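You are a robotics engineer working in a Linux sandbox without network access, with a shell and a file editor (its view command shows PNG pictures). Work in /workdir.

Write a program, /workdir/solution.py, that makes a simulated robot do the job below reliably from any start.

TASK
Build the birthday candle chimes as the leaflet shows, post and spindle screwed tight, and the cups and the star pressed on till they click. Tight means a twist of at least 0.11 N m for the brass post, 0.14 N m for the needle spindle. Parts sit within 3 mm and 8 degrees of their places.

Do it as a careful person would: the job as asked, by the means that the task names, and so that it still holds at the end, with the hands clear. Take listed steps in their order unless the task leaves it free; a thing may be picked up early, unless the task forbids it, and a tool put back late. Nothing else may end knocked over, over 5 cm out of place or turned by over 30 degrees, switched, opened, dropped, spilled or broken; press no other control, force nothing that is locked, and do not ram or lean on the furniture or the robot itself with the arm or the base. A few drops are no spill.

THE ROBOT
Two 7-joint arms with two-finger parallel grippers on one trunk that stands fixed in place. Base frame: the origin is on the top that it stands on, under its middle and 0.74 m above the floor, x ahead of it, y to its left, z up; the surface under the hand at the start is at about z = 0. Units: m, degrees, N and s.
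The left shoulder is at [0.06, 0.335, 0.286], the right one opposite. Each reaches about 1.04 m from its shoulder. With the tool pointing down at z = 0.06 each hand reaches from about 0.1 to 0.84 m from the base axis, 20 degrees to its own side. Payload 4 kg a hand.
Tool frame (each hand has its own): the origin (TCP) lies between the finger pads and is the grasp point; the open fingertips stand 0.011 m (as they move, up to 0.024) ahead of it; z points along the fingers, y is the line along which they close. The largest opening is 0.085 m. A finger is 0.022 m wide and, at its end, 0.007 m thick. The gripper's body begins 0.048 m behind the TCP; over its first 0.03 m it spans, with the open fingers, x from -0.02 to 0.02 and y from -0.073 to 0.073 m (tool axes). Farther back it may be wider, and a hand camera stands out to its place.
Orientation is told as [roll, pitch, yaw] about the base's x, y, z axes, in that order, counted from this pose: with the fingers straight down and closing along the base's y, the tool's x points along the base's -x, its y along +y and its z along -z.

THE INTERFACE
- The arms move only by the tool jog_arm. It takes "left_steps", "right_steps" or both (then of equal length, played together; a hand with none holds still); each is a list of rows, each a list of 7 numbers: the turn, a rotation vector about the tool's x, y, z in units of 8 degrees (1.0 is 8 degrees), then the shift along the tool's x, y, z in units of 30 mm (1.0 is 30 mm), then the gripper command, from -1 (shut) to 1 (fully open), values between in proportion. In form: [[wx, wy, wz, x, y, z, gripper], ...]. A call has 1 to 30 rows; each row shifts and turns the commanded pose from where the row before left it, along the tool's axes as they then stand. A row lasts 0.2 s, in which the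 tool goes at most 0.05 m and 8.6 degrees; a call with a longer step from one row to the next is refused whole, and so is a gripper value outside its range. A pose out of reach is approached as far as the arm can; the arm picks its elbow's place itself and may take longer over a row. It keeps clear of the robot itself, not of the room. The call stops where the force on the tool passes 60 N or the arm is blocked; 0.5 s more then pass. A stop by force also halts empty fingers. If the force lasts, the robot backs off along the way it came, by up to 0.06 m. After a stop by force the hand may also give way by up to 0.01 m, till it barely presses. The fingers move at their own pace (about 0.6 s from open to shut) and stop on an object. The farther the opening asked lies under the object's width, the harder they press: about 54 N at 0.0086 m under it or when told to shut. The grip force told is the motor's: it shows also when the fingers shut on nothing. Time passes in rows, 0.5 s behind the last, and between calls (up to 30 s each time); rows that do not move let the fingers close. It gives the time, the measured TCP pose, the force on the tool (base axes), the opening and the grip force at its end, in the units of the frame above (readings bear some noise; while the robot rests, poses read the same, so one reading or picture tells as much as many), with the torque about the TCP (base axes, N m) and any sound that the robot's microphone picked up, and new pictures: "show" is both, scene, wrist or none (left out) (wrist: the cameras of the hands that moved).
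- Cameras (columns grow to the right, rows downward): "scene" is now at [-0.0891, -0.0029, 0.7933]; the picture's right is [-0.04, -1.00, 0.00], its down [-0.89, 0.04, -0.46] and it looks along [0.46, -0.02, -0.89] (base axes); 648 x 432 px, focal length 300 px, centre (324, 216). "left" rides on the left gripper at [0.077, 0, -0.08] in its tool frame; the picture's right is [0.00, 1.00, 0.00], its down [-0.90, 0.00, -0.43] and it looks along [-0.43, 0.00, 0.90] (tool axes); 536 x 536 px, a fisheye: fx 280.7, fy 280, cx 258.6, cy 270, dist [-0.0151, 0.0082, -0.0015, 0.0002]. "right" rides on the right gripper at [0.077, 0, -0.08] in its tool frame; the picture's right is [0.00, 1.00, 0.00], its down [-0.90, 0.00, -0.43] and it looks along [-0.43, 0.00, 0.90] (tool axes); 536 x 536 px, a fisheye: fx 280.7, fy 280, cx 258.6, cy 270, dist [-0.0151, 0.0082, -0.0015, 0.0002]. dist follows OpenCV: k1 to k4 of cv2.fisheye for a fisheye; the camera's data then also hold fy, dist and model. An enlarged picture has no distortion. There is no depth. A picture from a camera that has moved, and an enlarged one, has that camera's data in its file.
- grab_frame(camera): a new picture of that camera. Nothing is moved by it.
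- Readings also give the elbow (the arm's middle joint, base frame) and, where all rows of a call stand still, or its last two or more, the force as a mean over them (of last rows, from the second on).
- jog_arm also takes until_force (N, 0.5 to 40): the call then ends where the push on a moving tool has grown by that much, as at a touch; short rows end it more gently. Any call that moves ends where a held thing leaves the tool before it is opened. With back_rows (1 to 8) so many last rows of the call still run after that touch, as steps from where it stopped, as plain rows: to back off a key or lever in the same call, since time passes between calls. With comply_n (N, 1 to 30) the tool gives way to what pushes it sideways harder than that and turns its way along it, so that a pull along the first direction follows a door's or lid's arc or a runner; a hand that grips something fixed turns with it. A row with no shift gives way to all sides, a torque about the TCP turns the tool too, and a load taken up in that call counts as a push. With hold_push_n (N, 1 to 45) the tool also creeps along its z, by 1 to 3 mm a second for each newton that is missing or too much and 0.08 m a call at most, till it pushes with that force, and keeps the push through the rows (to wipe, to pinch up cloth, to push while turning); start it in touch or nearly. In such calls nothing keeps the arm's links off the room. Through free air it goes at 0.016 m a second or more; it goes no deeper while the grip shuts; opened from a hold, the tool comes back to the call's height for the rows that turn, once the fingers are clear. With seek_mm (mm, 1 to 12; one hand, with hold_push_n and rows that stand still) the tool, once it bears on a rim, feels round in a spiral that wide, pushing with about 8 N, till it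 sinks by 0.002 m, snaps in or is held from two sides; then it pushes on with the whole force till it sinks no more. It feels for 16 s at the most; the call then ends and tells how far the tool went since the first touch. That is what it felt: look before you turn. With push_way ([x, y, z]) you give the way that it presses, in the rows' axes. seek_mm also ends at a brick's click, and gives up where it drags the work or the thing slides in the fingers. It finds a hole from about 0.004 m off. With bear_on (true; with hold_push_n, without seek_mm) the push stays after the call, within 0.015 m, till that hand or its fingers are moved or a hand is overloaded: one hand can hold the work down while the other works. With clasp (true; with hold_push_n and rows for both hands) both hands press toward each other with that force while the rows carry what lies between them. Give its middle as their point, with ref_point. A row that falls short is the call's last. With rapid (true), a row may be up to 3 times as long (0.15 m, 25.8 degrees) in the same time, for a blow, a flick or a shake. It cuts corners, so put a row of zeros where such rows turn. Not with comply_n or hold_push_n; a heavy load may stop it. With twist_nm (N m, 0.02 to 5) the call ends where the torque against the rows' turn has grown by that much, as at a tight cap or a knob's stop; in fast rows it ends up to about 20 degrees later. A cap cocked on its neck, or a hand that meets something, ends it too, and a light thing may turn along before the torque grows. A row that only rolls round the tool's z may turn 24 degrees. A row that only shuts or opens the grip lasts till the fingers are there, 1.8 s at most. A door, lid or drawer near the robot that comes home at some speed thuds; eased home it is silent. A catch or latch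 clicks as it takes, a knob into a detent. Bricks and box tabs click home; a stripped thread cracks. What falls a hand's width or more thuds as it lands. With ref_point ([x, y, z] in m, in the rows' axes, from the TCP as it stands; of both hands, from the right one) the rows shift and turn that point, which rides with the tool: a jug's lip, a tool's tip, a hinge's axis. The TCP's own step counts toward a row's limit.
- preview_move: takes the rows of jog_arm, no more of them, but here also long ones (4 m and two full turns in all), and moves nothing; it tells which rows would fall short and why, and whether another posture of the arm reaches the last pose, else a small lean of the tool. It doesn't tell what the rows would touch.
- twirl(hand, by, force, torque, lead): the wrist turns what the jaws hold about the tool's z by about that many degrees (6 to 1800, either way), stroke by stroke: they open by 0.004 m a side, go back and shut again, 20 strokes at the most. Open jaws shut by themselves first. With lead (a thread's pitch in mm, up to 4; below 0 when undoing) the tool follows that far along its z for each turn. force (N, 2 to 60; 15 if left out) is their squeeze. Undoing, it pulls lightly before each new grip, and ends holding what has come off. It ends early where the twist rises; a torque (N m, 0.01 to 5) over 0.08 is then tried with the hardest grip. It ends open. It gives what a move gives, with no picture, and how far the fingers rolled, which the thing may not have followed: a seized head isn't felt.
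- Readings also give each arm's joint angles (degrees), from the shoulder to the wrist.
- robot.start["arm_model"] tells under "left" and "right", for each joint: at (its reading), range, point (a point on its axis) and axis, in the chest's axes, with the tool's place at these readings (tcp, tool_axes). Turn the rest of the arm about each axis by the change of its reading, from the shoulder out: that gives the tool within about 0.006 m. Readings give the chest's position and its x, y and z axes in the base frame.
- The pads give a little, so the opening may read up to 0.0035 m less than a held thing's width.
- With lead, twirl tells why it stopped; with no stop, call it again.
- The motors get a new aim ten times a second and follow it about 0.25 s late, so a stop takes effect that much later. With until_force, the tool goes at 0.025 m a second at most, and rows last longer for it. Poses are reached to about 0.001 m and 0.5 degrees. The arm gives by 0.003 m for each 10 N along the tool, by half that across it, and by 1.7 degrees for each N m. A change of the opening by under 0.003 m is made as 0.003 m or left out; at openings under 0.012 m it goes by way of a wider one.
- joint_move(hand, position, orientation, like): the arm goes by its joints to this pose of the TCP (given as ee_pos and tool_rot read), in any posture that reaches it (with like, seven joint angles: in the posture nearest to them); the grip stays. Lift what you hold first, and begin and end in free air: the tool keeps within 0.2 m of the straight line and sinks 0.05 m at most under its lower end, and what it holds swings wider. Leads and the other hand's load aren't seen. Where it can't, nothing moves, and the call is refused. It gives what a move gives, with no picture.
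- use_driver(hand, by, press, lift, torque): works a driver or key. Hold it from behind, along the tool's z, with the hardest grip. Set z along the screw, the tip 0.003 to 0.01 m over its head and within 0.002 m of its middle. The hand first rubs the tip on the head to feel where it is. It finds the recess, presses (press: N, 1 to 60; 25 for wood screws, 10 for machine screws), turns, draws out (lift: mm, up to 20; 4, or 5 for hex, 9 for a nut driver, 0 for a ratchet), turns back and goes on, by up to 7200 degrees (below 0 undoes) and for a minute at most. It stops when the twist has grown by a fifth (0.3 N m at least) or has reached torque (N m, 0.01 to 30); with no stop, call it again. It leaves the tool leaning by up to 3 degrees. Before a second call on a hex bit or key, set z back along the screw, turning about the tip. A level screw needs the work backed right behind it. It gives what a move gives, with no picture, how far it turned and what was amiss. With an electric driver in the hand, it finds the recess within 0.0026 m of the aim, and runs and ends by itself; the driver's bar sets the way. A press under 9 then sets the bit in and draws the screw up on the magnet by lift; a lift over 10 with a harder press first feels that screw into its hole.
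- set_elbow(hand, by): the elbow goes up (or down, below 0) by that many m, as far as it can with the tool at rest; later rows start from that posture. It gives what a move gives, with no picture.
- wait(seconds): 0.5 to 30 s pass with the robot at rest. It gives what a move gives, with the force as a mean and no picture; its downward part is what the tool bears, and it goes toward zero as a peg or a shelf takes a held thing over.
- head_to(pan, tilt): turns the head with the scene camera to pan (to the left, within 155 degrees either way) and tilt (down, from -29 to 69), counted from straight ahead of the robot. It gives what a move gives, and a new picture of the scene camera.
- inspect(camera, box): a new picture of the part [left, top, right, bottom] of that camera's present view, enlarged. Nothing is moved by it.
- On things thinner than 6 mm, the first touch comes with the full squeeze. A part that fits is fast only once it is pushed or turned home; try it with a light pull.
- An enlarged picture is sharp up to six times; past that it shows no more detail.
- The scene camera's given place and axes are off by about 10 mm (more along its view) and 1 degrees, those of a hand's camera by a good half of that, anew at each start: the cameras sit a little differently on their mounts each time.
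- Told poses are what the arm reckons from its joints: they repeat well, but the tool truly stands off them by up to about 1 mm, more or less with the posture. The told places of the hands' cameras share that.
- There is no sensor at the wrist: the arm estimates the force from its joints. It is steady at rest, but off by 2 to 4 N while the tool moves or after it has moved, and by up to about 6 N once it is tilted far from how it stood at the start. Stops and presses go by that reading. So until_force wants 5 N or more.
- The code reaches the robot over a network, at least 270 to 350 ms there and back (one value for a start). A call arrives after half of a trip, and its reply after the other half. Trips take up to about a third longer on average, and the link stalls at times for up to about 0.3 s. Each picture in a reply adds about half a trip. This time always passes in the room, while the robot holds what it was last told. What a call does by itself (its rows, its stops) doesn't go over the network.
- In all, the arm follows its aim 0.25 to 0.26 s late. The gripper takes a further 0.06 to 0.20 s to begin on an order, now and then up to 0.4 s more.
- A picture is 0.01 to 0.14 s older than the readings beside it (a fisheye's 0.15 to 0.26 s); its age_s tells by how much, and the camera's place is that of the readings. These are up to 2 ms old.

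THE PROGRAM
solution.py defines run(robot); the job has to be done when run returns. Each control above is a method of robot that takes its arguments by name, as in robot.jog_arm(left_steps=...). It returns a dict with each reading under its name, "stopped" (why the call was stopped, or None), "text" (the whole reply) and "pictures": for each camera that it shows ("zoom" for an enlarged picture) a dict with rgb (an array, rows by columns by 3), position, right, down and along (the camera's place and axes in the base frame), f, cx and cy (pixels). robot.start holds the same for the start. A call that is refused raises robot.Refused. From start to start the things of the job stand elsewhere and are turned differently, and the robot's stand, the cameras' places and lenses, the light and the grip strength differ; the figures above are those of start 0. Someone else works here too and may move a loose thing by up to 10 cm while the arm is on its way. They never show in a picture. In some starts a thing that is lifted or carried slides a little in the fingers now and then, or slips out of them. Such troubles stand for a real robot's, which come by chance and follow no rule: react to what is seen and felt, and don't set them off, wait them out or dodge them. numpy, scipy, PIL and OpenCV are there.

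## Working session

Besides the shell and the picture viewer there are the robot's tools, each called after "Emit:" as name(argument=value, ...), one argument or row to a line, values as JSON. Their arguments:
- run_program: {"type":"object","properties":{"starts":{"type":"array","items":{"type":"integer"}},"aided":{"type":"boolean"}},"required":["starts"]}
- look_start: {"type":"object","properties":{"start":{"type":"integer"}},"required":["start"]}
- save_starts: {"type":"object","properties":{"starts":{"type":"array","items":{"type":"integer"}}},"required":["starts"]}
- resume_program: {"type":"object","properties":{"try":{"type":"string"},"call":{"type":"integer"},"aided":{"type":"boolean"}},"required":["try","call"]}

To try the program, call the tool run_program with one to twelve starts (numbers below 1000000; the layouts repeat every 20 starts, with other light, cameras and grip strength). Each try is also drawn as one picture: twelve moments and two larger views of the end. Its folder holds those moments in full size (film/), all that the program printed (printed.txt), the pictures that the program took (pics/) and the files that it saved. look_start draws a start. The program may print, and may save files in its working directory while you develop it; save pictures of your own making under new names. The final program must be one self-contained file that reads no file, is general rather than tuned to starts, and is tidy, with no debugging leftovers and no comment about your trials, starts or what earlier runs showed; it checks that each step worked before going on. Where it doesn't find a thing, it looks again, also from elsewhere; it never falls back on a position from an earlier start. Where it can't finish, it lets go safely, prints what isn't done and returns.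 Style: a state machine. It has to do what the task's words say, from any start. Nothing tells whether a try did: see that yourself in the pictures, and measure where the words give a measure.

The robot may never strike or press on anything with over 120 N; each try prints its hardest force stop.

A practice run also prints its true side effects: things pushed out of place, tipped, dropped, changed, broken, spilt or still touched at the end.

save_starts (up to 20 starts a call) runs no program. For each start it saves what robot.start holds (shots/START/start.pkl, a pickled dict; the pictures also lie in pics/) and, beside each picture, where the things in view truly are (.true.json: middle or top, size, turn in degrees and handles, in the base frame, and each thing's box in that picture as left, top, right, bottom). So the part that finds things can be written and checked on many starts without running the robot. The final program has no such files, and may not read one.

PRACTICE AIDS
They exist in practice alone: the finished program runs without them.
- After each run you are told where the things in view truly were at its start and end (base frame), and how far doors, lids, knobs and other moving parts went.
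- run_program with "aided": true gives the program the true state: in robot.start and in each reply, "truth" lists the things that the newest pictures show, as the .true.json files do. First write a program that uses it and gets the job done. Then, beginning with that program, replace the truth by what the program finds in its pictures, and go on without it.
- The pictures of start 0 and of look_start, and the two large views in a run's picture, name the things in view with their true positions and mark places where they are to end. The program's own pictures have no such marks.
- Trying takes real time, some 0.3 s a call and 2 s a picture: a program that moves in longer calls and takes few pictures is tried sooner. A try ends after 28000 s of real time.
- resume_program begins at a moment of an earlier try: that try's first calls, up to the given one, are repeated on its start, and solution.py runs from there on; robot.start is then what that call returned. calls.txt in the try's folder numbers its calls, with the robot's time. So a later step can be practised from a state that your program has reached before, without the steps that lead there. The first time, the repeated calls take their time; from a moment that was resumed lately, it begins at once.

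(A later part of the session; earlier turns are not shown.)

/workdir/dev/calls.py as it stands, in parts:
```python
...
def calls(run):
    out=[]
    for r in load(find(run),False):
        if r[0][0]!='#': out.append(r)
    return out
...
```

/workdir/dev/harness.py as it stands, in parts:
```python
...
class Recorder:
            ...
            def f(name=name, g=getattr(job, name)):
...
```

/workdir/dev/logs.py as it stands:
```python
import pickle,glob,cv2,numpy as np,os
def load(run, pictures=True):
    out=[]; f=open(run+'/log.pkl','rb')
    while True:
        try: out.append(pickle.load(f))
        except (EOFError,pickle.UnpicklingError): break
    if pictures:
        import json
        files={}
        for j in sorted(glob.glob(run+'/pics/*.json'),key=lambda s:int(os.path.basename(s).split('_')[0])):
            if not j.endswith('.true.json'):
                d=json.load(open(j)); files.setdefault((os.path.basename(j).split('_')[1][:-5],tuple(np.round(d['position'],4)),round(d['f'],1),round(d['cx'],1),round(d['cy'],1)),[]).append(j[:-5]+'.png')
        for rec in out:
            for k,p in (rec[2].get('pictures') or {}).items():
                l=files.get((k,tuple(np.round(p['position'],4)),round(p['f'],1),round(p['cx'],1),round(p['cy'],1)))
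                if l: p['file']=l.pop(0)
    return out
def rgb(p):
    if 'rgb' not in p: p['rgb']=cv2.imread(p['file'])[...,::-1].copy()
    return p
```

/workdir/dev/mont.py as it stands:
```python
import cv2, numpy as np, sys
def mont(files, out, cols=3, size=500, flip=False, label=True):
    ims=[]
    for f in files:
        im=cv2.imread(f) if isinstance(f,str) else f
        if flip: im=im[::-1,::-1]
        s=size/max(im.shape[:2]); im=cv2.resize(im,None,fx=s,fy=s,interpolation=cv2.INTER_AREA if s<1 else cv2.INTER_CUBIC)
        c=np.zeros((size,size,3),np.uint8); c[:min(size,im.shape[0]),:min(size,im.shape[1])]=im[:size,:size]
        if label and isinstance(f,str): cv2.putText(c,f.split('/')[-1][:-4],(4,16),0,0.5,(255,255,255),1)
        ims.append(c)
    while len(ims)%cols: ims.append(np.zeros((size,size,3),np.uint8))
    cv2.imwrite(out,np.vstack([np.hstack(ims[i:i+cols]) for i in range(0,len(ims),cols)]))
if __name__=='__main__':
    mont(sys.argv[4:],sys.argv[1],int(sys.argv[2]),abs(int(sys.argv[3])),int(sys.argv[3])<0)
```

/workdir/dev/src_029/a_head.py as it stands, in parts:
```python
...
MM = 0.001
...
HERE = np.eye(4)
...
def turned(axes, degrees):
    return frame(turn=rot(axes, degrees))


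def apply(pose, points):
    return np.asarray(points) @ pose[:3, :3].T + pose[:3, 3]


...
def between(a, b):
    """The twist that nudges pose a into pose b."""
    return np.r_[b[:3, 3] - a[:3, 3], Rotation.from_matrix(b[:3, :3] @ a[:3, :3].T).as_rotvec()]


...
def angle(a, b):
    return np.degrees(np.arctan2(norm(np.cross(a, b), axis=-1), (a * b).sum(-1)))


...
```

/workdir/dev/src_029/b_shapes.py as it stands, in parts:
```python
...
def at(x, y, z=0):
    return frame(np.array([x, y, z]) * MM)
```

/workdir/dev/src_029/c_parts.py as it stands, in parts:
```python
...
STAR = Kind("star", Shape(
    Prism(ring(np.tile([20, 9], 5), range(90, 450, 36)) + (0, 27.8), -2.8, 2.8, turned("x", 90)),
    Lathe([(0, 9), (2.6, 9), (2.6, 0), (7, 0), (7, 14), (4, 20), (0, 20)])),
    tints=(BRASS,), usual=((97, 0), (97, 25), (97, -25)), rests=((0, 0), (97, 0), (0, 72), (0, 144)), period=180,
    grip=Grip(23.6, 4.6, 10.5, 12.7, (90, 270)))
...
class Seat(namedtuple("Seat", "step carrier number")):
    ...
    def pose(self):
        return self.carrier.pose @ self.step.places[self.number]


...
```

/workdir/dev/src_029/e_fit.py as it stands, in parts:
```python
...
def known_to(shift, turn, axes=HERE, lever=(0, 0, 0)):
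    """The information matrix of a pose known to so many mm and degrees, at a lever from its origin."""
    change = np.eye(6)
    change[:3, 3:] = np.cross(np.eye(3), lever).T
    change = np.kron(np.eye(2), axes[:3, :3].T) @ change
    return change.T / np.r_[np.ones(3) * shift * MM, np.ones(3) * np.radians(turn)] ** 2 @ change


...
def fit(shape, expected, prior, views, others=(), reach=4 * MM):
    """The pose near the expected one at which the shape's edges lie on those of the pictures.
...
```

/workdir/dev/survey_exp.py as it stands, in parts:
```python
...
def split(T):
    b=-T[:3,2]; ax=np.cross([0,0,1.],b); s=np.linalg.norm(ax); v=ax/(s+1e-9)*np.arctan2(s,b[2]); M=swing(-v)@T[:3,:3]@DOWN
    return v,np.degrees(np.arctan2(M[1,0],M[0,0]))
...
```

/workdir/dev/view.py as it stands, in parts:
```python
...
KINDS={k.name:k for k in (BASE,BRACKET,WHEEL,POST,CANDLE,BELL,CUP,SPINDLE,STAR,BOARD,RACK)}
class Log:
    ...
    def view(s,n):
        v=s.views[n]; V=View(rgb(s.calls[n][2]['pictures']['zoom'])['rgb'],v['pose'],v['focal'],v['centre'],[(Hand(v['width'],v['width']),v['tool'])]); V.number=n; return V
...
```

```bash
cd /workdir; export OMP_NUM_THREADS=1; cat > /tmp/fp.py <<'E'
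exec(open('/workdir/dev/view.py').read().split("if __name__")[0])
for run,first in ('029_start87',722),('029_start90',666):
    L=Log(run)
    for s in L.states:
        if s['calls'][0]>=first:
            st=[t for t in s['snap']['things'] if t[0]=='star']
            print(run,s['calls'],s['name'],[(np.round(apply(t[1],STAR.shape.middle),3).tolist(),'up',np.round(t[1][2,:3],2).tolist()) for t in st],'best %.2f'%max([f[3] for f in s['fits'] if f[0]=='star'] or [0]),s['result'][-45:])
E
python3 /tmp/fp.py
```

```text
029_start87 (722, 724) recover [([0.308, -0.05, 0.046], 'up', [-0.0, -0.0, 1.0])] best 0.00 State.REVIEW
029_start87 (724, 727) review [([0.308, -0.05, 0.046], 'up', [-0.0, -0.0, 1.0])] best 0.00 State.CHOOSE
029_start87 (727, 729) choose [([0.308, -0.05, 0.046], 'up', [-0.0, -0.0, 1.0])] best 0.00 State.FIND
029_start87 (729, 734) find [] best 0.55 TROUBLE no star lies where one was expected
029_start87 (734, 736) recover [] best 0.00 State.REVIEW
029_start87 (736, 739) review [] best 0.00 State.CHOOSE
029_start87 (739, 739) choose [] best 0.00 State.SURVEY
029_start87 (739, 766) survey [([0.554, -0.198, 0.017], 'up', [-0.89, -0.02, 0.46])] best 0.52 State.CHOOSE
029_start87 (766, 768) choose [([0.554, -0.198, 0.017], 'up', [-0.89, -0.02, 0.46])] best 0.00 State.FIND
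029_start87 (768, 772) find [] best 0.12 TROUBLE no star lies where one was expected
029_start87 (772, 774) recover [] best 0.00 State.REVIEW
029_start87 (774, 777) review [] best 0.00 State.CHOOSE
029_start87 (777, 777) choose [] best 0.00 State.SURVEY
029_start87 (777, 803) survey [([0.416, -0.649, 0.019], 'up', [-0.99, 0.15, -0.0])] best 0.57 State.CHOOSE
029_start87 (803, 805) choose [([0.416, -0.649, 0.019], 'up', [-0.99, 0.15, -0.0])] best 0.00 State.FIND
029_start87 (805, 811) find [] best 0.48 TROUBLE no star lies where one was expected
029_start87 (811, 813) recover [] best 0.00 State.REVIEW
029_start87 (813, 816) review [] best 0.00 State.CHOOSE
029_start87 (816, 816) choose [] best 0.00 State.SURVEY
029_start87 (816, 842) survey [([0.424, -0.455, 0.035], 'up', [0.09, 0.08, 0.99])] best 0.70 State.CHOOSE
029_start87 (842, 844) choose [([0.424, -0.455, 0.035], 'up', [0.09, 0.08, 0.99])] best 0.00 State.FIND
029_start87 (844, 848) find [([0.426, -0.453, 0.036], 'up', [0.09, 0.02, 1.0])] best 0.50 State.PLAN
029_start87 (848, 849) plan [([0.426, -0.453, 0.036], 'up', [0.09, 0.02, 1.0])] best 0.00 State.APPROACH
029_start87 (849, 853) approach [([0.426, -0.453, 0.036], 'up', [0.09, 0.02, 1.0])] best 0.21 TROUBLE the star is no longer there
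029_start87 (853, 855) recover [([0.426, -0.453, 0.036], 'up', [0.09, 0.02, 1.0])] best 0.00 State.REVIEW
029_start87 (855, 858) review [([0.426, -0.453, 0.036], 'up', [0.09, 0.02, 1.0])] best 0.00 State.CHOOSE
029_start87 (858, 858) choose [([0.426, -0.453, 0.036], 'up', [0.09, 0.02, 1.0])] best 0.00 State.FIND
029_start87 (858, 862) find [] best 0.41 TROUBLE no star lies where one was expected
029_start87 (862, 864) recover [] best 0.00 State.REVIEW
029_start87 (864, 867) review [] best 0.00 State.CHOOSE
029_start87 (867, 867) choose [] best 0.00 State.SURVEY
029_start87 (867, 893) survey [([0.068, -0.011, 0.006], 'up', [0.0, 0.99, -0.12])] best 0.68 State.CHOOSE
029_start87 (893, 893) choose [([0.068, -0.011, 0.006], 'up', [0.0, 0.99, -0.12])] best 0.00 State.FINISH
029_start87 (893, 895) finish [([0.068, -0.011, 0.006], 'up', [0.0, 0.99, -0.12])] best 0.00 State.DONE
029_start90 (666, 668) recover [([0.2, -0.531, 0.006], 'up', [0.01, 0.99, -0.12])] best 0.00 State.REVIEW
029_start90 (668, 671) review [([0.2, -0.531, 0.006], 'up', [0.01, 0.99, -0.12])] best 0.00 State.CHOOSE
029_start90 (671, 674) choose [([0.2, -0.531, 0.006], 'up', [0.01, 0.99, -0.12])] best 0.00 State.FIND
029_start90 (674, 680) find [] best 0.65 TROUBLE no star lies where one was expected
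029_start90 (680, 682) recover [] best 0.00 State.REVIEW
029_start90 (682, 685) review [] best 0.00 State.CHOOSE
029_start90 (685, 685) choose [] best 0.00 State.SURVEY
029_start90 (685, 711) survey [] best 0.53 State.CHOOSE
029_start90 (711, 711) choose [] best 0.00 State.SURVEY
029_start90 (711, 737) survey [([0.382, -0.702, 0.016], 'up', [-0.92, 0.28, 0.28])] best 0.65 State.CHOOSE
029_start90 (737, 737) choose [([0.382, -0.702, 0.016], 'up', [-0.92, 0.28, 0.28])] best 0.00 State.FIND
029_start90 (737, 741) find [([0.381, -0.703, 0.015], 'up', [-0.95, 0.0, 0.31])] best 0.46 State.PLAN
029_start90 (741, 742) plan [([0.381, -0.703, 0.015], 'up', [-0.95, 0.0, 0.31])] best 0.00 State.APPROACH
029_start90 (742, 746) approach [([0.381, -0.703, 0.015], 'up', [-0.95, 0.0, 0.31])] best 0.30 TROUBLE the star is no longer there
029_start90 (746, 748) recover [([0.381, -0.703, 0.015], 'up', [-0.95, 0.0, 0.31])] best 0.00 State.REVIEW
029_start90 (748, 751) review [([0.381, -0.703, 0.015], 'up', [-0.95, 0.0, 0.31])] best 0.00 State.CHOOSE
029_start90 (751, 751) choose [([0.381, -0.703, 0.015], 'up', [-0.95, 0.0, 0.31])] best 0.00 State.FIND
029_start90 (751, 755) find [] best 0.51 TROUBLE no star lies where one was expected
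029_start90 (755, 757) recover [] best 0.00 State.REVIEW
029_start90 (757, 760) review [] best 0.00 State.CHOOSE
029_start90 (760, 760) choose [] best 0.00 State.SURVEY
029_start90 (760, 786) survey [([0.345, 0.182, 0.024], 'up', [0.03, 0.04, 1.0])] best 0.62 State.CHOOSE
029_start90 (786, 786) choose [([0.345, 0.182, 0.024], 'up', [0.03, 0.04, 1.0])] best 0.00 State.FIND
029_start90 (786, 792) find [] best 0.64 TROUBLE no star lies where one was expected
029_start90 (792, 794) recover [] best 0.00 State.REVIEW
029_start90 (794, 797) review [] best 0.00 State.CHOOSE
029_start90 (797, 797) choose [] best 0.00 State.SURVEY
029_start90 (797, 823) survey [] best 0.58 State.CHOOSE
029_start90 (823, 823) choose [] best 0.00 State.SURVEY
029_start90 (823, 849) survey [([0.156, 0.21, 0.006], 'up', [0.11, 0.99, -0.11])] best 0.62 State.CHOOSE
029_start90 (849, 849) choose [([0.156, 0.21, 0.006], 'up', [0.11, 0.99, -0.11])] best 0.00 State.FIND
029_start90 (849, 854) find [([0.159, 0.207, 0.006], 'up', [0.07, 0.99, -0.11])] best 0.86 State.PLAN
029_start90 (854, 857) plan [([0.159, 0.207, 0.006], 'up', [0.07, 0.99, -0.11])] best 0.00 State.APPROACH
029_start90 (857, 862) approach [([0.159, 0.207, 0.005], 'up', [0.05, 0.99, -0.11])] best 0.81 State.PICK
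029_start90 (862, 865) pick [([0.16, 0.206, 0.035], 'up', [0.05, 0.99, -0.11])] best 0.00 State.SET_DOWN
029_start90 (865, 870) set_down [([0.391, 0.115, 0.005], 'up', [0.06, 0.99, -0.11])] best 0.00 State.REVIEW
029_start90 (870, 873) review [([0.391, 0.115, 0.005], 'up', [0.06, 0.99, -0.11])] best 0.00 State.CHOOSE
029_start90 (873, 873) choose [([0.391, 0.115, 0.005], 'up', [0.06, 0.99, -0.11])] best 0.00 State.FINISH
029_start90 (873, 876) finish [([0.391, 0.115, 0.005], 'up', [0.06, 0.99, -0.11])] best 0.00 State.DONE
```

```bash
cd /workdir; export OMP_NUM_THREADS=1; cat > /tmp/sh.py <<'E'
exec(open('/workdir/dev/view.py').read().split("if __name__")[0])
import collections
S=collections.defaultdict(list)
for d in sorted(glob.glob('/workdir/runs/02[569]_*')):
    run=os.path.basename(d); L=Log(run)
    for s in L.states:
        if s['name']=='insert' and s['fits']:
            k=s['fits'][0][0]; sc=[f[3] for f in s['fits'] if f[0]==k]
            S[k].append(round(float(max(sc[:2])),2))
            if k=='star':
                n=s['fits'][0][4][0]; tr=[t for t in L.calls[n][2].get('truth') or [] if 'star' in t['name']]
                print(run,np.round(sc,2),'w %.1f'%L.views[n]['width'],'tilt',tr and tr[0]['tilt'],s['result'][-30:])
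for k,v in S.items(): print(k,len(v),sorted(v)[:10])
E
python3 /tmp/sh.py
```

```text
025_start41 [0.74 0.74] w 23.6 tilt 1 State.CHECK
025_start42 [0.73 0.74] w 23.7 tilt 1 State.CHECK
025_start44 [0.82 0.81] w 23.4 tilt 1 State.CHECK
025_start46 [0.72 0.72] w 23.6 tilt 1 State.CHECK
025_start47 [0.8 0.8] w 23.6 tilt 1 State.CHECK
025_start48 [0.84 0.83] w 23.5 tilt 1 State.CHECK
025_start50 [0.69 0.69] w 23.4 tilt 1 State.CHECK
025_start51 [0.84 0.84] w 23.6 tilt 1 State.CHECK
026_start53 [0.78 0.78] w 23.5 tilt 1 State.CHECK
026_start54 [0.8  0.81] w 23.7 tilt 1 State.CHECK
026_start58 [0.79 0.79] w 23.7 tilt 0 State.CHECK
026_start60 [0.82 0.83] w 23.6 tilt 1 State.CHECK
026_start63 [0.81 0.82] w 23.6 tilt 3  the star has left the fingers
026_start65 [0.82 0.83] w 23.7 tilt 1 State.CHECK
026_start69 [0.79 0.79] w 23.7 tilt 1 State.CHECK
029_start80 [0.84 0.84] w 23.6 tilt 1 State.CHECK
029_start81 [0.74 0.75] w 23.7 tilt 1 State.CHECK
029_start82 [0.72 0.73] w 23.6 tilt 1 State.CHECK
029_start83 [0.21 0.23 0.2  0.23 0.19 0.24 0.2  0.26] w 22.8 tilt 12 ROUBLE the star does not go in
029_start83 [0.84 0.84] w 23.5 tilt 0 State.CHECK
029_start84 [0.86 0.87] w 23.7 tilt 0 State.CHECK
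029_start85 [0.3  0.41] w 23.2 tilt 9 State.CHECK
029_start86 [0.31 0.66] w 23.1 tilt 6 State.CHECK
029_start87 [0.27 0.27 0.21 0.19] w 22.8 tilt 11  the star has left the fingers
029_start88 [0.76 0.77] w 23.5 tilt 1 State.CHECK
029_start89 [0.82 0.83] w 23.5 tilt 1 State.CHECK
029_start91 [0.77 0.78] w 23.6 tilt 6 State.CHECK
post 36 [0.71, 0.76, 0.77, 0.78, 0.79, 0.79, 0.79, 0.8, 0.81, 0.81]
cup 142 [0.59, 0.64, 0.65, 0.7, 0.71, 0.71, 0.74, 0.75, 0.76, 0.76]
candle 139 [0.75, 0.75, 0.76, 0.77, 0.77, 0.78, 0.78, 0.78, 0.78, 0.78]
bracket 33 [0.61, 0.62, 0.63, 0.64, 0.64, 0.65, 0.66, 0.66, 0.66, 0.66]
spindle 33 [0.64, 0.66, 0.67, 0.71, 0.71, 0.71, 0.71, 0.75, 0.75, 0.75]
bell 65 [0.58, 0.59, 0.6, 0.62, 0.63, 0.63, 0.64, 0.64, 0.64, 0.66]
wheel 29 [0.58, 0.61, 0.65, 0.66, 0.66, 0.66, 0.66, 0.67, 0.67, 0.68]
star 27 [0.23, 0.27, 0.41, 0.66, 0.69, 0.72, 0.73, 0.74, 0.74, 0.75]
```

```bash
cd /workdir; diff -r dev/src_026 dev/src_029 | grep -v "^---" | head -150; for r in runs/025_* runs/026_* runs/029_*; do echo -n "$(basename $r): "; grep -c "left the fingers" $r/printed.txt; done | tr '\n' ' '
```

```text
diff -r dev/src_026/c_parts.py dev/src_029/c_parts.py
77c77
<     *(Lathe(STRIKER, at(*place)) for place in ring(63, [45, 135, 225, 315]))),
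>     *(Lathe(STRIKER, at(*place)) for place in ring(69, [45, 135, 225, 315]))),
82c82
<     tints=(BRASS,), usual=((97, 0), (97, 25), (97, -25)), rests=((0, 0), (97, 0)), period=180,
>     tints=(BRASS,), usual=((97, 0), (97, 25), (97, -25)), rests=((0, 0), (97, 0), (0, 72), (0, 144)), period=180,
diff -r dev/src_026/g_hand.py dev/src_029/g_hand.py
302,303c302,303
<             return not self.jog(self.rows(path, pace, 8.3))
<         return False
>             self.jog(self.rows(path, pace, 8.3))
>         return apart(self.pose, path[-1])[0] < 8
311,312c311,314
<             aside = frame(0.04 * unit((0.42 * X - self.wrist(self.pose)) * [1, 1, 0])) @ self.pose
<             if self.hand.gaps(aside[None], obstacles)[0] < 3 * MM or not self.attempt(aside):
>             ways = heading(0.42 * X - self.wrist(self.pose)) + np.array([0, 25, -25, 50, -50, 75, -75])
>             asides = np.array([frame([*step, 0]) @ self.pose for step in ring(0.04, ways)])
>             free = asides[self.hand.gaps(asides, obstacles) > 6 * MM]
>             if not len(free) or not self.attempt(free[0]):
diff -r dev/src_026/h_plan.py dev/src_029/h_plan.py
159,160c159,161
<     first, second = (np.c_[x, z][met & (abs(y - side) < 0.8)].mean(0) for side in (low, high))
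<     skew = norm(first - second) / (high - low)
>     contacts = [np.c_[x, z][met & (abs(y - side) < 0.8)] for side in (low, high)]
>     first, second = (contact.mean(0) for contact in contacts)
>     skew, depth = norm(first - second) / (high - low), min(-contact[:, 1].min() for contact in contacts)
162c163
<     poor = 1 + 4 * skew + ((first + second)[0] / 16) ** 2 + 3 * (np.ptp(y[near]) - (high - low))
>     poor = 3 / depth + 6 * skew + ((first + second)[0] / 16) ** 2 + 3 * (np.ptp(y[near]) - (high - low))
168,170c169,171
<     points, found = part.points, []
<     for lean in (45, -45, 55, -55) if part.tilt > OVERTURNED + 30 else (0, 25, -25, 40, -40):
<         for turn in TURNS:
>     points, span, found = part.points, int(part.kind.shape.radius / MM / 3) + 3, []
>     for lean in (45, -45, 55, -55) * bool(part.tilt > OVERTURNED + 30) + (0, 25, -25, 40, -40):
>         for turn in TURNS + heading(part.pose[:, 2]):
174c175
<             for across, height in itertools.product(range(-36, 37, 4), (2.5, 5, 9, 14.5, 17)):
>             for across, height in itertools.product(3 * np.arange(-span, span + 1), (2.5, 5, 9, 14.5, 17)):
diff -r dev/src_026/i_job.py dev/src_029/i_job.py
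396c396,401
<         """Lowers the part into its seat by touch. Where it catches on the rim, it feels round for the way in."""
>         """Lowers the part into its seat by touch.
> 
>         A part that catches on the rim feels round for the way in. The spindle always does, as it enters by so little,
>         and the star never, as it would tip out of the fingers. Further tries aim a little farther and nearer, for
>         distance is what the camera tells worst.
>         """
399c404
<         for _ in range(3):
>         for farther in 0, 1.3, -1.3, 2.5:
402c407
<             tool = pose @ inv(arm.held)
>             tool = frame(farther * MM * np.cross(arm.pose[:3, 1], Z)) @ pose @ inv(arm.held)
405c410
<             if (part.pose - pose)[2, 3] > caught or step.entry - step.loose < 4:
>             if part.kind is SPINDLE or (part.kind is not STAR and (part.pose - pose)[2, 3] > caught):
025_start40: 2 025_start41: 5 025_start42: 4 025_start43: 1 025_start44: 4 025_start45: 3 025_start46: 4 025_start47: 4 025_start48: 4 025_start49: 1 025_start50: 6 025_start51: 4 026_start52: 2 026_start53: 2 026_start54: 2 026_start55: 2 026_start56: 2 026_start57: 2 026_start58: 2 026_start59: 2 026_start60: 3 026_start63: 3 026_start65: 2 026_start69: 2 029_start80: 1 029_start81: 1 029_start82: 0 029_start83: 1 029_start84: 1 029_start85: 1 029_start86: 2 029_start87: 1 029_start88: 0 029_start89: 0 029_start90: 0 029_start91: 0 
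```

```bash
cd /workdir; export OMP_NUM_THREADS=1; cat > /tmp/sr.py <<'E'
exec(open('/workdir/dev/view.py').read().split("if __name__")[0])
for d in sorted(glob.glob('/workdir/runs/02[2569]_*')):
    run=os.path.basename(d); L=Log(run)
    for k,s in enumerate(L.states):
        if s['name']=='carry' and s['snap']['part'] is not None and s['snap']['things'][s['snap']['part']][0]=='star':
            a=s['snap']['arms'][s['snap']['arm']]; h='left' if s['snap']['arm']==0 else 'right'
            ws=[round(L.calls[n][2][h+'_width']*1e3,1) for n in range(L.states[k-1]['calls'][0]+2,s['calls'][1]+1) if h+'_width' in L.calls[n][2]]
            held=a['held']; tip=apply(held,[0,0,0.0116])*1e3
            f=L.calls[s['calls'][0]][2][h+'_finger_force']
            print(run,h,'slant %.0f'%angle(held[:3,2],-Z),'across %.1f depth %.1f'%(tip[0],23.4-tip[2]),'F',f,ws)
E
python3 /tmp/sr.py
```

```text
022_start20 right slant 60 across 9.0 depth 1.6 F 29.2 [23.7, 23.7, 23.7, 23.7]
022_start21 right slant 52 across 9.8 depth 2.1 F 28.0 [23.6, 23.6, 23.6, 23.6]
022_start22 left slant 52 across 9.4 depth 1.8 F 23.7 [23.5, 23.5, 23.5, 23.5]
022_start23 left slant 60 across -8.9 depth 2.5 F 20.0 [23.5, 23.5, 23.5]
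022_start24 right slant 60 across -8.8 depth 1.9 F 25.2 [23.7, 23.7, 23.7, 23.7]
022_start29 right slant 60 across -9.2 depth 2.1 F 18.0 [23.5, 23.5, 23.5]
022_start30 left slant 60 across 9.4 depth 1.7 F 28.7 [23.6, 23.6, 23.6]
022_start32 left slant 52 across 8.5 depth 2.6 F 17.8 [23.8, 23.8, 23.8]
022_start35 left slant 45 across -9.4 depth 2.0 F 16.4 [23.6, 23.6, 23.6]
022_start36 right slant 45 across 9.1 depth 1.7 F 17.3 [23.7, 23.7, 23.7]
022_start37 left slant 60 across -9.2 depth 1.8 F 23.0 [23.6, 23.6, 23.6]
022_start39 left slant 52 across 9.2 depth 2.0 F 19.1 [23.6, 23.6, 23.6]
025_start41 left slant 52 across 9.4 depth 2.0 F 28.8 [23.6, 23.6, 23.6]
025_start42 left slant 52 across 8.9 depth 1.6 F 29.0 [23.7, 23.7, 23.7]
025_start44 right slant 60 across -9.8 depth 1.6 F 18.2 [23.4, 23.4, 23.4, 23.4]
025_start46 left slant 52 across 6.0 depth 2.5 F 18.2 [23.6, 23.6, 23.6]
025_start47 left slant 60 across -6.6 depth 3.5 F 28.4 [23.6, 23.6, 23.6, 23.6]
025_start48 right slant 52 across 9.0 depth 1.1 F 21.0 [23.5, 23.5, 23.5]
025_start50 left slant 60 across 9.3 depth 1.7 F 18.6 [23.4, 23.4, 23.4]
025_start51 right slant 52 across 8.7 depth 1.3 F 26.6 [23.6, 23.6, 23.6]
026_start53 left slant 52 across 9.3 depth 1.7 F 18.6 [23.5, 23.5, 23.5, 23.5]
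026_start54 right slant 45 across 9.1 depth 1.7 F 31.0 [23.7, 23.7, 23.7]
026_start55 left slant 52 across 8.8 depth 2.1 F 19.0 [23.5, 23.5, 23.5, 48.3, 19.1]
026_start58 right slant 52 across 9.5 depth 2.1 F 18.0 [23.7, 23.7, 23.7, 23.7]
026_start60 right slant 60 across 9.0 depth 2.0 F 18.8 [23.6, 23.6, 23.6, 23.6]
026_start63 left slant 60 across -9.5 depth 2.1 F 25.3 [23.6, 23.6, 23.6]
026_start65 right slant 52 across 6.5 depth 2.8 F 18.4 [23.7, 23.7, 23.7]
026_start69 right slant 60 across -9.2 depth 2.1 F 24.2 [23.7, 23.7, 23.7]
029_start80 right slant 60 across 9.6 depth 1.7 F 18.8 [23.6, 23.6, 23.6, 23.6]
029_start81 left slant 52 across 9.4 depth 2.2 F 20.7 [23.7, 23.7, 23.7]
029_start82 left slant 52 across 8.9 depth 1.5 F 16.4 [23.6, 23.6, 23.6, 23.6]
029_start83 right slant 52 across 8.6 depth 2.2 F 23.5 [23.5, 23.5, 22.8]
029_start83 right slant 52 across 9.1 depth 2.8 F 24.0 [23.5, 23.5, 23.5, 23.5, 23.5]
029_start84 right slant 60 across 9.2 depth 2.4 F 19.4 [23.7, 23.7, 23.7]
029_start85 right slant 52 across 6.6 depth 3.8 F 19.4 [23.6, 23.6, 23.2]
029_start86 left slant 52 across 9.3 depth 2.0 F 18.9 [23.4, 23.4, 23.1]
029_start87 left slant 60 across -9.3 depth 1.9 F 23.4 [23.6, 23.6, 23.2]
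029_start88 left slant 52 across 9.2 depth 1.5 F 23.0 [23.5, 23.5, 23.5]
029_start89 right slant 60 across -8.9 depth 1.7 F 24.8 [23.5, 23.5, 23.5]
029_start91 left slant 60 across -8.4 depth 0.6 F 17.8 [23.6, 23.6, 23.6, 23.6]
```

```bash
cd /workdir; export OMP_NUM_THREADS=1; cat dev/data.py | head -30; cat > /tmp/roll.py <<'E'
exec(open('/workdir/dev/view.py').read().split("if __name__")[0])
for run in sys.argv[1:]:
    L=Log(run)
    for s in L.states:
        if s['name']=='insert' and s['fits'] and s['fits'][0][0]=='star':
            F=[f for f in s['fits'] if f[0]=='star']
            for f0,f1 in zip(F[::2],F[1::2]):
                n=f0[4][0]; view=L.view(n); tool=L.views[n]['tool']; pose=f0[1]
                tr=[t for t in L.calls[n][2].get('truth') or [] if 'star' in t['name']][0]
                lever=apply(tool,0.018*Z)-pose[:3,3]; out=[]
                for roll in (-12,-6,0,6,12):
                    g=pose@at(0,0,11.6)@turned('y',roll)@at(0,0,-11.6)
                    r=fit(STAR.shape,g,known_to([2,0.4,2],[4,4,4],tool,apply(g,0.0116*Z)-g[:3,3]),[view],reach=4*MM)
                    out.append((r.score,r.pose))
                sc,p=max(out,key=lambda o:o[0])
                print(run,n,'old %.2f %.2f'%(f0[3],f1[3]),'new',np.round([o[0] for o in out],2),'tilt %.1f true %d'%(angle(p[:3,2],Z),tr['tilt']),'rel',np.round(np.degrees(between(HERE,inv(pose)@p)[3:]),1),'mid err',np.round((apply(p,STAR.shape.middle)-tr['centre'])*1e3,1))
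E
python3 /tmp/roll.py 029_start83 029_start85 029_start86 029_start87 029_start91 029_start80 026_start63
```

```text
import sys,glob,json,pickle; sys.path.insert(0,'/workdir/dev')
from logs import load,rgb
from mont import mont
def build(*names):
    src=''.join(open(f).read() for f in sorted(glob.glob('/workdir/dev/src/*.py')) if not names or f.split('/')[-1][0] in names)
    return src
exec(compile(build(),'src','exec'))
np.set_printoptions(suppress=True,linewidth=170,precision=3)
def told(p): return frame(p['position'],Rotation.from_matrix(np.c_[p['right'],p['down'],p['along']]).as_matrix())
def mk(p,fix=HERE): 
    rgb(p); return View(p['rgb'],told(p)@fix,p['f'],(p['cx']-.5,p['cy']-.5))
RUNS={int(r.split('start')[-1]):r for r in glob.glob('/workdir/runs/01[89]_*')}
def zooms(s): return [r[2]['pictures']['zoom'] for r in load(RUNS[s]) if r[0]=='inspect']
def truths(s):
    th={}
    for c in ['scene','left','right']:
        for t in json.load(open(f'/workdir/shots/{s%20}/pics/000_{c}.true.json'))['things']: th[(t['name'],tuple(t['centre']))]=t
    return list(th.values())
def overheads(s,fix=(HERE,HERE),pixel=0.00075):
    z=zooms(s); return [from_above([mk(p,fix[k>0]) for p in z[4*k:4*k+4]],np.array([0.06,y-0.27]),np.array([0.62,y+0.27]),pixel) for k,y in enumerate((0.42,0,-0.43))]
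def overlay(shape,pose,view,img=None,scale=1,col=(0,255,0),gap=None,others=()):
    im=cv2.resize(view.rgb[...,::-1],None,fx=scale,fy=scale,interpolation=cv2.INTER_CUBIC) if img is None else img
    p,_=shape.edges(apply(inv(pose),view.eye),gap or 4*norm(pose[:3,3]-view.eye)/view.focal/scale); P=apply(pose,p); P=P[view.sees(P,others)]
    for u,v in (view.project(P)+.5)*scale-.5: cv2.circle(im,(int(u*16),int(v*16)),10,col,-1,cv2.LINE_AA,4)
    return im

CAM=frame([0.077,0,-0.0804], Rotation.from_matrix(np.array([[0,1,0],[-0.9026,0,-0.4305],[-0.4305,0,0.9026]]).T).as_matrix())
import os
FIXES=pickle.load(open('/workdir/dev/fixes.pkl','rb'))
def zooms(s):
029_start83 697 old 0.21 0.23 new [0.2  0.26 0.89 0.89 0.89] tilt 12.2 true 12 rel [-1.3 12.   1.4] mid err [0.8 0.3 0.3]
029_start83 703 old 0.20 0.23 new [0.17 0.27 0.89 0.89 0.89] tilt 13.6 true 14 rel [-1.4 13.4  1.4] mid err [ 0.2 -0.5 -0.1]
029_start83 709 old 0.19 0.24 new [0.17 0.27 0.88 0.88 0.88] tilt 13.4 true 14 rel [-1.3 13.9  1.3] mid err [ 1.2 -0.3  0.2]
029_start83 714 old 0.20 0.26 new [0.17 0.26 0.9  0.9  0.9 ] tilt 13.5 true 14 rel [-1.3 14.   1.3] mid err [ 0.5 -0.6  0.9]
029_start83 758 old 0.84 0.84 new [0.84 0.84 0.84 0.84 0.84] tilt 0.4 true 0 rel [-0.6 -0.   0.3] mid err [0.2 0.3 0.6]
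029_start85 703 old 0.30 0.41 new [0.84 0.84 0.84 0.28 0.28] tilt 8.3 true 9 rel [ 0.2 -8.5  1.1] mid err [-0.  -0.4  1.1]
029_start86 794 old 0.31 0.66 new [0.77 0.77 0.77 0.23 0.22] tilt 5.9 true 6 rel [ 0.4 -6.  -1. ] mid err [ 0.  -0.2  0.8]
029_start87 713 old 0.27 0.27 new [0.17 0.48 0.85 0.85 0.85] tilt 11.2 true 11 rel [-0.3 10.9  1.3] mid err [0.2 0.5 0.2]
029_start87 718 old 0.21 0.19 new [0.19 0.49 0.83 0.83 0.83] tilt 13.7 true 14 rel [ 3.6 13.   1.5] mid err [0.2 0.4 0.1]
029_start91 763 old 0.77 0.78 new [0.76 0.79 0.8  0.79 0.79] tilt 5.4 true 6 rel [5.  1.3 2.6] mid err [ 0.3  0.3 -0.1]
029_start80 703 old 0.84 0.84 new [0.84 0.84 0.84 0.84 0.84] tilt 0.7 true 1 rel [-0.4  0.8 -0.5] mid err [ 0.7 -0.3  0.3]Traceback (most recent call last):
  File "/tmp/roll.py", line 8, in <module>
    n=f0[4][0]; view=L.view(n); tool=L.views[n]['tool']; pose=f0[1]
                     ~~~~~~^^^
  File "<string>", line 14, in view
  File "/workdir/dev/logs.py", line 19, in rgb
    if 'rgb' not in p: p['rgb']=cv2.imread(p['file'])[...,::-1].copy()
                                           ~^^^^^^^^
KeyError: 'file'
```

```bash
cd /workdir; diff -r dev/src dev/src_029 && echo same; cat dev/ed.py; cat dev/build.py; cat dev/harness.py
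```

```text
same
def sub(f,a,b):
    f='/workdir/dev/src/'+f if '/' not in f else f
    s=open(f).read(); assert s.count(a)==1,(f,a[:60],s.count(a)); open(f,'w').write(s.replace(a,b))
"""build.py [dev TROUBLES UNTIL [RUN STATE_INDEX]]"""
import sys,glob,pickle,zlib,base64; sys.path.insert(0,'/workdir/dev')
src=''.join(open(f).read() for f in sorted(glob.glob('/workdir/dev/src/*.py')))
a=sys.argv[1:]
if a:
    resume=None
    if len(a)>3:
        from logs import load
        S=[r[2] for r in load(glob.glob(f'/workdir/runs/{a[3]}*')[0],False) if r[0]=='#state']
        k=max(i for i,s in enumerate(S) if s['calls'][1]<=int(a[4])); snap=S[k]['snap']; snap['cards']=[s['snap']['cards'] for s in S[:k+1] if s['snap']['cards'] is not None][-1]
        nxt=a[5] if len(a)>5 else S[k]['result'].split('.')[1] if S[k]['result'].startswith('State') else 'RECOVER'
        resume=base64.b64encode(zlib.compress(pickle.dumps((snap,nxt)))).decode(); print('resume after',S[k]['name'],S[k]['calls'],'->',nxt)
    src+=open('/workdir/dev/harness.py').read()+f'_TROUBLES, _UNTIL, _RESUME, _DROPS = {a[1]}, {a[2]}, {resume!r}, {__import__("os").environ.get("DROPS",0)}\n'
open('/workdir/solution.py','w').write(src); compile(src,'solution.py','exec'); print(len(src.splitlines()),'lines')


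# ---- development harness ----
import pickle as _pickle, time as _time, base64 as _b64, zlib as _zlib, traceback as _tb
_KINDS = {k.name: k for k in (BASE, BRACKET, WHEEL, POST, CANDLE, BELL, CUP, SPINDLE, STAR, BOARD, RACK)}
class _Stop(BaseException): pass
class Recorder:
    def __init__(self, robot):
        self._robot, self.start, self.Refused = robot, robot.start, robot.Refused
        self._file = open('log.pkl', 'wb'); self.time, self.calls = robot.start.get('time', 0), 0; self._note('start', {}, robot.start)
    def _note(self, name, args, reply):
        slim = dict(reply)
        if slim.get('pictures'):
            slim['pictures'] = {k: {a: b for a, b in p.items() if a != 'rgb'} for k, p in slim['pictures'].items()}
        _pickle.dump((name, args, slim, _time.time(), _time.process_time()), self._file); self._file.flush()
    def __getattr__(self, name):
        def call(**args):
            self.calls += 1
            try:
                reply = getattr(self._robot, name)(**args)
            except self.Refused as refusal:
                self._note(name, args, {'refused': str(refusal)}); raise
            self.time = reply.get('time', self.time)
            self._note(name, args, reply)
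            return reply
        return call
def _snap(job):
    ix = lambda t: job.things.index(t) if t in job.things else None
    seat = lambda s: s and (STEPS.index(s.step), ix(s.carrier), s.number)
    return dict(things=[(t.kind.name, t.pose.copy(), seat(t.seat), t.fast, t.moves) for t in job.things], part=ix(job.part), seat=seat(job.seat),
                arm=job.arms.index(job.arm), cards=np.float32(job.cards) if len(job.cards) != getattr(job, '_n', -1) else None, surveys=job.surveys,
                chosen=job.chosen and (job.chosen.cost, (job.chosen.grip.width, job.chosen.grip.squeeze, job.chosen.grip.low, job.chosen.grip.high), job.chosen.grasp, job.chosen.place), lay=job.lay,
                arms=[dict(camera=a.camera, opening=a.opening, held=a.held, load=ix(a.load), calibrated=a.calibrated, pose=a.pose) for a in job.arms])
def _restore(job, s):
    job.things = [Thing(_KINDS[k], p, None, f, n) for k, p, _, f, n in s['things']]
    seat = lambda q: q and Seat(STEPS[q[0]], job.things[q[1]], q[2])
    for t, q in zip(job.things, s['things']): t.seat = seat(q[2])
    get = lambda i: None if i is None else job.things[i]
    job.base, job.part, job.seat, job.arm, job.cards, job.surveys, job.lay = job.things[0], get(s['part']), seat(s['seat']), job.arms[s['arm']], s['cards'], s['surveys'], s['lay']
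    if s['chosen']: job.chosen = Plan(s['chosen'][0], job.arm, Grip(*s['chosen'][1]), *s['chosen'][2:])
    for a, q in zip(job.arms, s['arms']): a.camera, a.opening, a.held, a.load, a.calibrated = q['camera'], q['opening'], q['held'], get(q['load']), q['calibrated']
def run(robot):
    resume = _RESUME and _pickle.loads(_zlib.decompress(_b64.b64decode(_RESUME)))
    if resume:
        robot.start = dict(robot.wait(seconds=0.5)); robot.start['pictures'] = {h: robot.grab_frame(camera=h)['pictures'][h] for h in ('left', 'right')}
    rec = Recorder(robot); job = Job(rec); trace = open('trace.txt', 'w'); G = globals(); fit0, look0 = fit, Arm.look; scores = []; count = [0]
    names = {k.shape: n for n, k in _KINDS.items()}
    def fit1(shape, expected, prior, views, others=(), reach=4 * MM):
        found = fit0(shape, expected, prior, views, others, reach)
        scores.append((names.get(shape, 'base'), expected, found.pose, found.score, [getattr(v, 'number', None) for v in views]))
        return found
    def look1(arm, spot, span):
        view = look0(arm, spot, span); view.number = rec.calls
        rec._note('#view', {}, dict(number=view.number, pose=view.pose, focal=view.focal, centre=view.centre, tool=arm.pose, width=arm.width)); return view
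    G['fit'], Arm.look = fit1, look1
    rng = np.random.default_rng(int(robot.start['pictures']['left']['rgb'].sum())); now = ['']; carries = [0]; jog0 = Arm.jog
    victims = set(rng.choice(17, _DROPS, replace=False).tolist())
    def jog1(arm, rows, **options):
        if arm.load and now[0] == 'carry' and len(rows) > 4 and carries[0] - 1 in victims:
            victims.discard(carries[0] - 1); jog0(arm, rows[:rng.integers(1, len(rows) + 1)])
            print('DROP', arm.load.kind.name, 'at', np.round(arm.load.middle * 1e3), 'call', rec.calls, file=trace, flush=True)
            rec.jog_arm(**{f'{arm.side}_steps': [arm.row(opening=min(85, arm.width + 25))]})
            return jog0(arm, [arm.row()])
        return jog0(arm, rows, **options)
    Arm.jog = jog1
    for st in State:
        name = st.name.lower()
        if hasattr(job, name):
            def f(name=name, g=getattr(job, name)):
                t0, c0, p0, result = rec.time, rec.calls, _time.process_time(), None; scores.clear(); now[0] = name; carries[0] += name == 'carry'
                if name != 'finish' and (count[0] >= _TROUBLES or rec.time > _UNTIL): raise _Stop
                try:
                    result = g(); return result
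                except (Trouble, rec.Refused) as e:
                    count[0] += 1; result = f'TROUBLE {e}'; raise
                finally:
                    rec._note('#state', {}, dict(name=name, result=str(result), snap=_snap(job), fits=list(scores), calls=(c0, rec.calls))); job._n = len(job.cards)
                    shown = ' '.join(f'{s[0][:3]}{s[3]:.2f}' for s in scores[-7:])
                    cost = f'cost {job.chosen.cost:.1f}{"*" * (job.chosen.place is None)}' if name == 'plan' and job.chosen else ''
                    print(f'{t0:5.0f} #{c0:<4d}{job.arm.side[0]} {name:9s}{job.part.kind.name if job.part else "":8s} cpu{_time.process_time() - p0:4.1f} {cost}{shown} -> {str(result).replace("State.", "")}', file=trace, flush=True)
            setattr(job, name, f)
    if resume:
        _restore(job, resume[0]); first, real = resume[1], job.calibrate
        def begin():
            job.calibrate = real; return State[first]
        job.calibrate = begin
    try: job.run()
    except _Stop: print('dev stop')
    except Exception: print(_tb.format_exc()[-700:])
    print(f'end {rec.time:.0f}s', ' '.join(f'{s.kind.name[:3]}{len(job.in_place(s))}' for s in STEPS))
```

```bash
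cd /workdir; export OMP_NUM_THREADS=1; cat > /tmp/roll2.py <<'E'
exec(open('/workdir/dev/view.py').read().split("if __name__")[0])
import collections
G=collections.defaultdict(list)
for d in sorted(glob.glob('/workdir/runs/029_*')):
    run=os.path.basename(d); L=Log(run)
    for s in L.states:
        if s['name']=='insert' and s['fits']:
            k=s['fits'][0][0]; F=[f for f in s['fits'] if f[0]==k]
            for f0,f1 in zip(F[::2],F[1::2]):
                n=f0[4][0]; view=L.view(n); tool=L.views[n]['tool']; pose=f0[1]
                lever=apply(tool,0.018*Z)-pose[:3,3]
                r=fit(KINDS[k].shape,pose,known_to([2,0.4,2],5,tool,lever),[view],reach=5*MM)
                gain=r.score-max(f0[3],f1[3]-0.08)
                G[k].append(round(r.score-f0[3],2))
                if r.score>f0[3]+0.05 or f1[3]>f0[3]+0.05:
                    tr=[t for t in L.calls[n][2].get('truth') or [] if k in t['name'].split()[-1]]
                    tr=min(tr,key=lambda t:norm(np.array(t['centre'])-apply(pose,KINDS[k].shape.middle))) if tr else dict(tilt=-1,centre=[0,0,0])
                    print(run,n,k,'still %.2f slid %.2f rolled %.2f'%(f0[3],f1[3],r.score),'tilts %.1f %.1f %.1f true %d'%(*(angle(p[:3,2],Z) for p in (f0[2],f1[2],r.pose)),tr['tilt']),'err',[round(norm(apply(p,KINDS[k].shape.middle)-tr['centre'])*1e3,1) for p in (f0[2],f1[2],r.pose)])
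for k,v in G.items(): print(k,len(v),sorted(v)[-6:])
E
python3 /tmp/roll2.py
```

```text
029_start82 509 spindle still 0.74 slid 0.82 rolled 0.74 tilts 1.1 7.6 1.1 true 1 err [np.float64(0.6), np.float64(12.7), np.float64(0.6)]
029_start83 617 bell still 0.70 slid 0.73 rolled 0.76 tilts 1.2 1.5 2.5 true 1 err [np.float64(0.7), np.float64(0.6), np.float64(0.6)]
029_start83 697 star still 0.21 slid 0.23 rolled 0.88 tilts 3.1 3.8 12.0 true 12 err [np.float64(3.6), np.float64(5.8), np.float64(0.8)]
029_start83 703 star still 0.20 slid 0.23 rolled 0.87 tilts 3.4 12.2 13.3 true 14 err [np.float64(2.6), np.float64(6.2), np.float64(0.6)]
029_start83 709 star still 0.19 slid 0.24 rolled 0.86 tilts 3.1 17.4 13.2 true 14 err [np.float64(3.7), np.float64(5.2), np.float64(1.2)]
029_start83 714 star still 0.20 slid 0.26 rolled 0.88 tilts 2.9 17.3 13.2 true 14 err [np.float64(3.2), np.float64(4.4), np.float64(1.1)]
029_start84 586 bell still 0.57 slid 0.69 rolled 0.69 tilts 0.2 4.4 5.1 true 7 err [np.float64(1.3), np.float64(2.1), np.float64(2.1)]
029_start85 703 star still 0.30 slid 0.41 rolled 0.84 tilts 0.6 1.6 8.3 true 9 err [np.float64(2.4), np.float64(1.0), np.float64(1.1)]
029_start86 794 star still 0.31 slid 0.66 rolled 0.77 tilts 1.1 4.4 5.8 true 6 err [np.float64(1.9), np.float64(0.5), np.float64(0.8)]
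029_start87 296 cup still 0.09 slid 0.80 rolled 0.81 tilts 0.4 0.2 0.2 true 0 err [np.float64(7.9), np.float64(1.4), np.float64(2.0)]
029_start87 713 star still 0.27 slid 0.27 rolled 0.82 tilts 4.2 4.6 10.9 true 11 err [np.float64(2.6), np.float64(5.2), np.float64(0.5)]
029_start87 718 star still 0.21 slid 0.19 rolled 0.69 tilts 0.6 0.7 12.8 true 14 err [np.float64(2.6), np.float64(3.9), np.float64(0.6)]
029_start88 611 bell still 0.69 slid 0.73 rolled 0.77 tilts 2.3 9.6 6.4 true 6 err [np.float64(1.4), np.float64(0.7), np.float64(0.8)]
post 12 [np.float64(0.0), np.float64(0.01), np.float64(0.01), np.float64(0.01), np.float64(0.01), np.float64(0.01)]
cup 50 [np.float64(0.01), np.float64(0.01), np.float64(0.01), np.float64(0.01), np.float64(0.02), np.float64(0.72)]
candle 48 [np.float64(0.01), np.float64(0.01), np.float64(0.01), np.float64(0.01), np.float64(0.02), np.float64(0.02)]
bracket 12 [np.float64(0.01), np.float64(0.01), np.float64(0.01), np.float64(0.01), np.float64(0.01), np.float64(0.02)]
spindle 12 [np.float64(0.02), np.float64(0.02), np.float64(0.02), np.float64(0.03), np.float64(0.03), np.float64(0.05)]
bell 25 [np.float64(0.03), np.float64(0.03), np.float64(0.03), np.float64(0.06), np.float64(0.09), np.float64(0.12)]
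wheel 12 [np.float64(0.0), np.float64(0.0), np.float64(-0.0), np.float64(-0.0), np.float64(0.01), np.float64(0.01)]
star 16 [np.float64(0.54), np.float64(0.55), np.float64(0.67), np.float64(0.67), np.float64(0.67), np.float64(0.68)]
```

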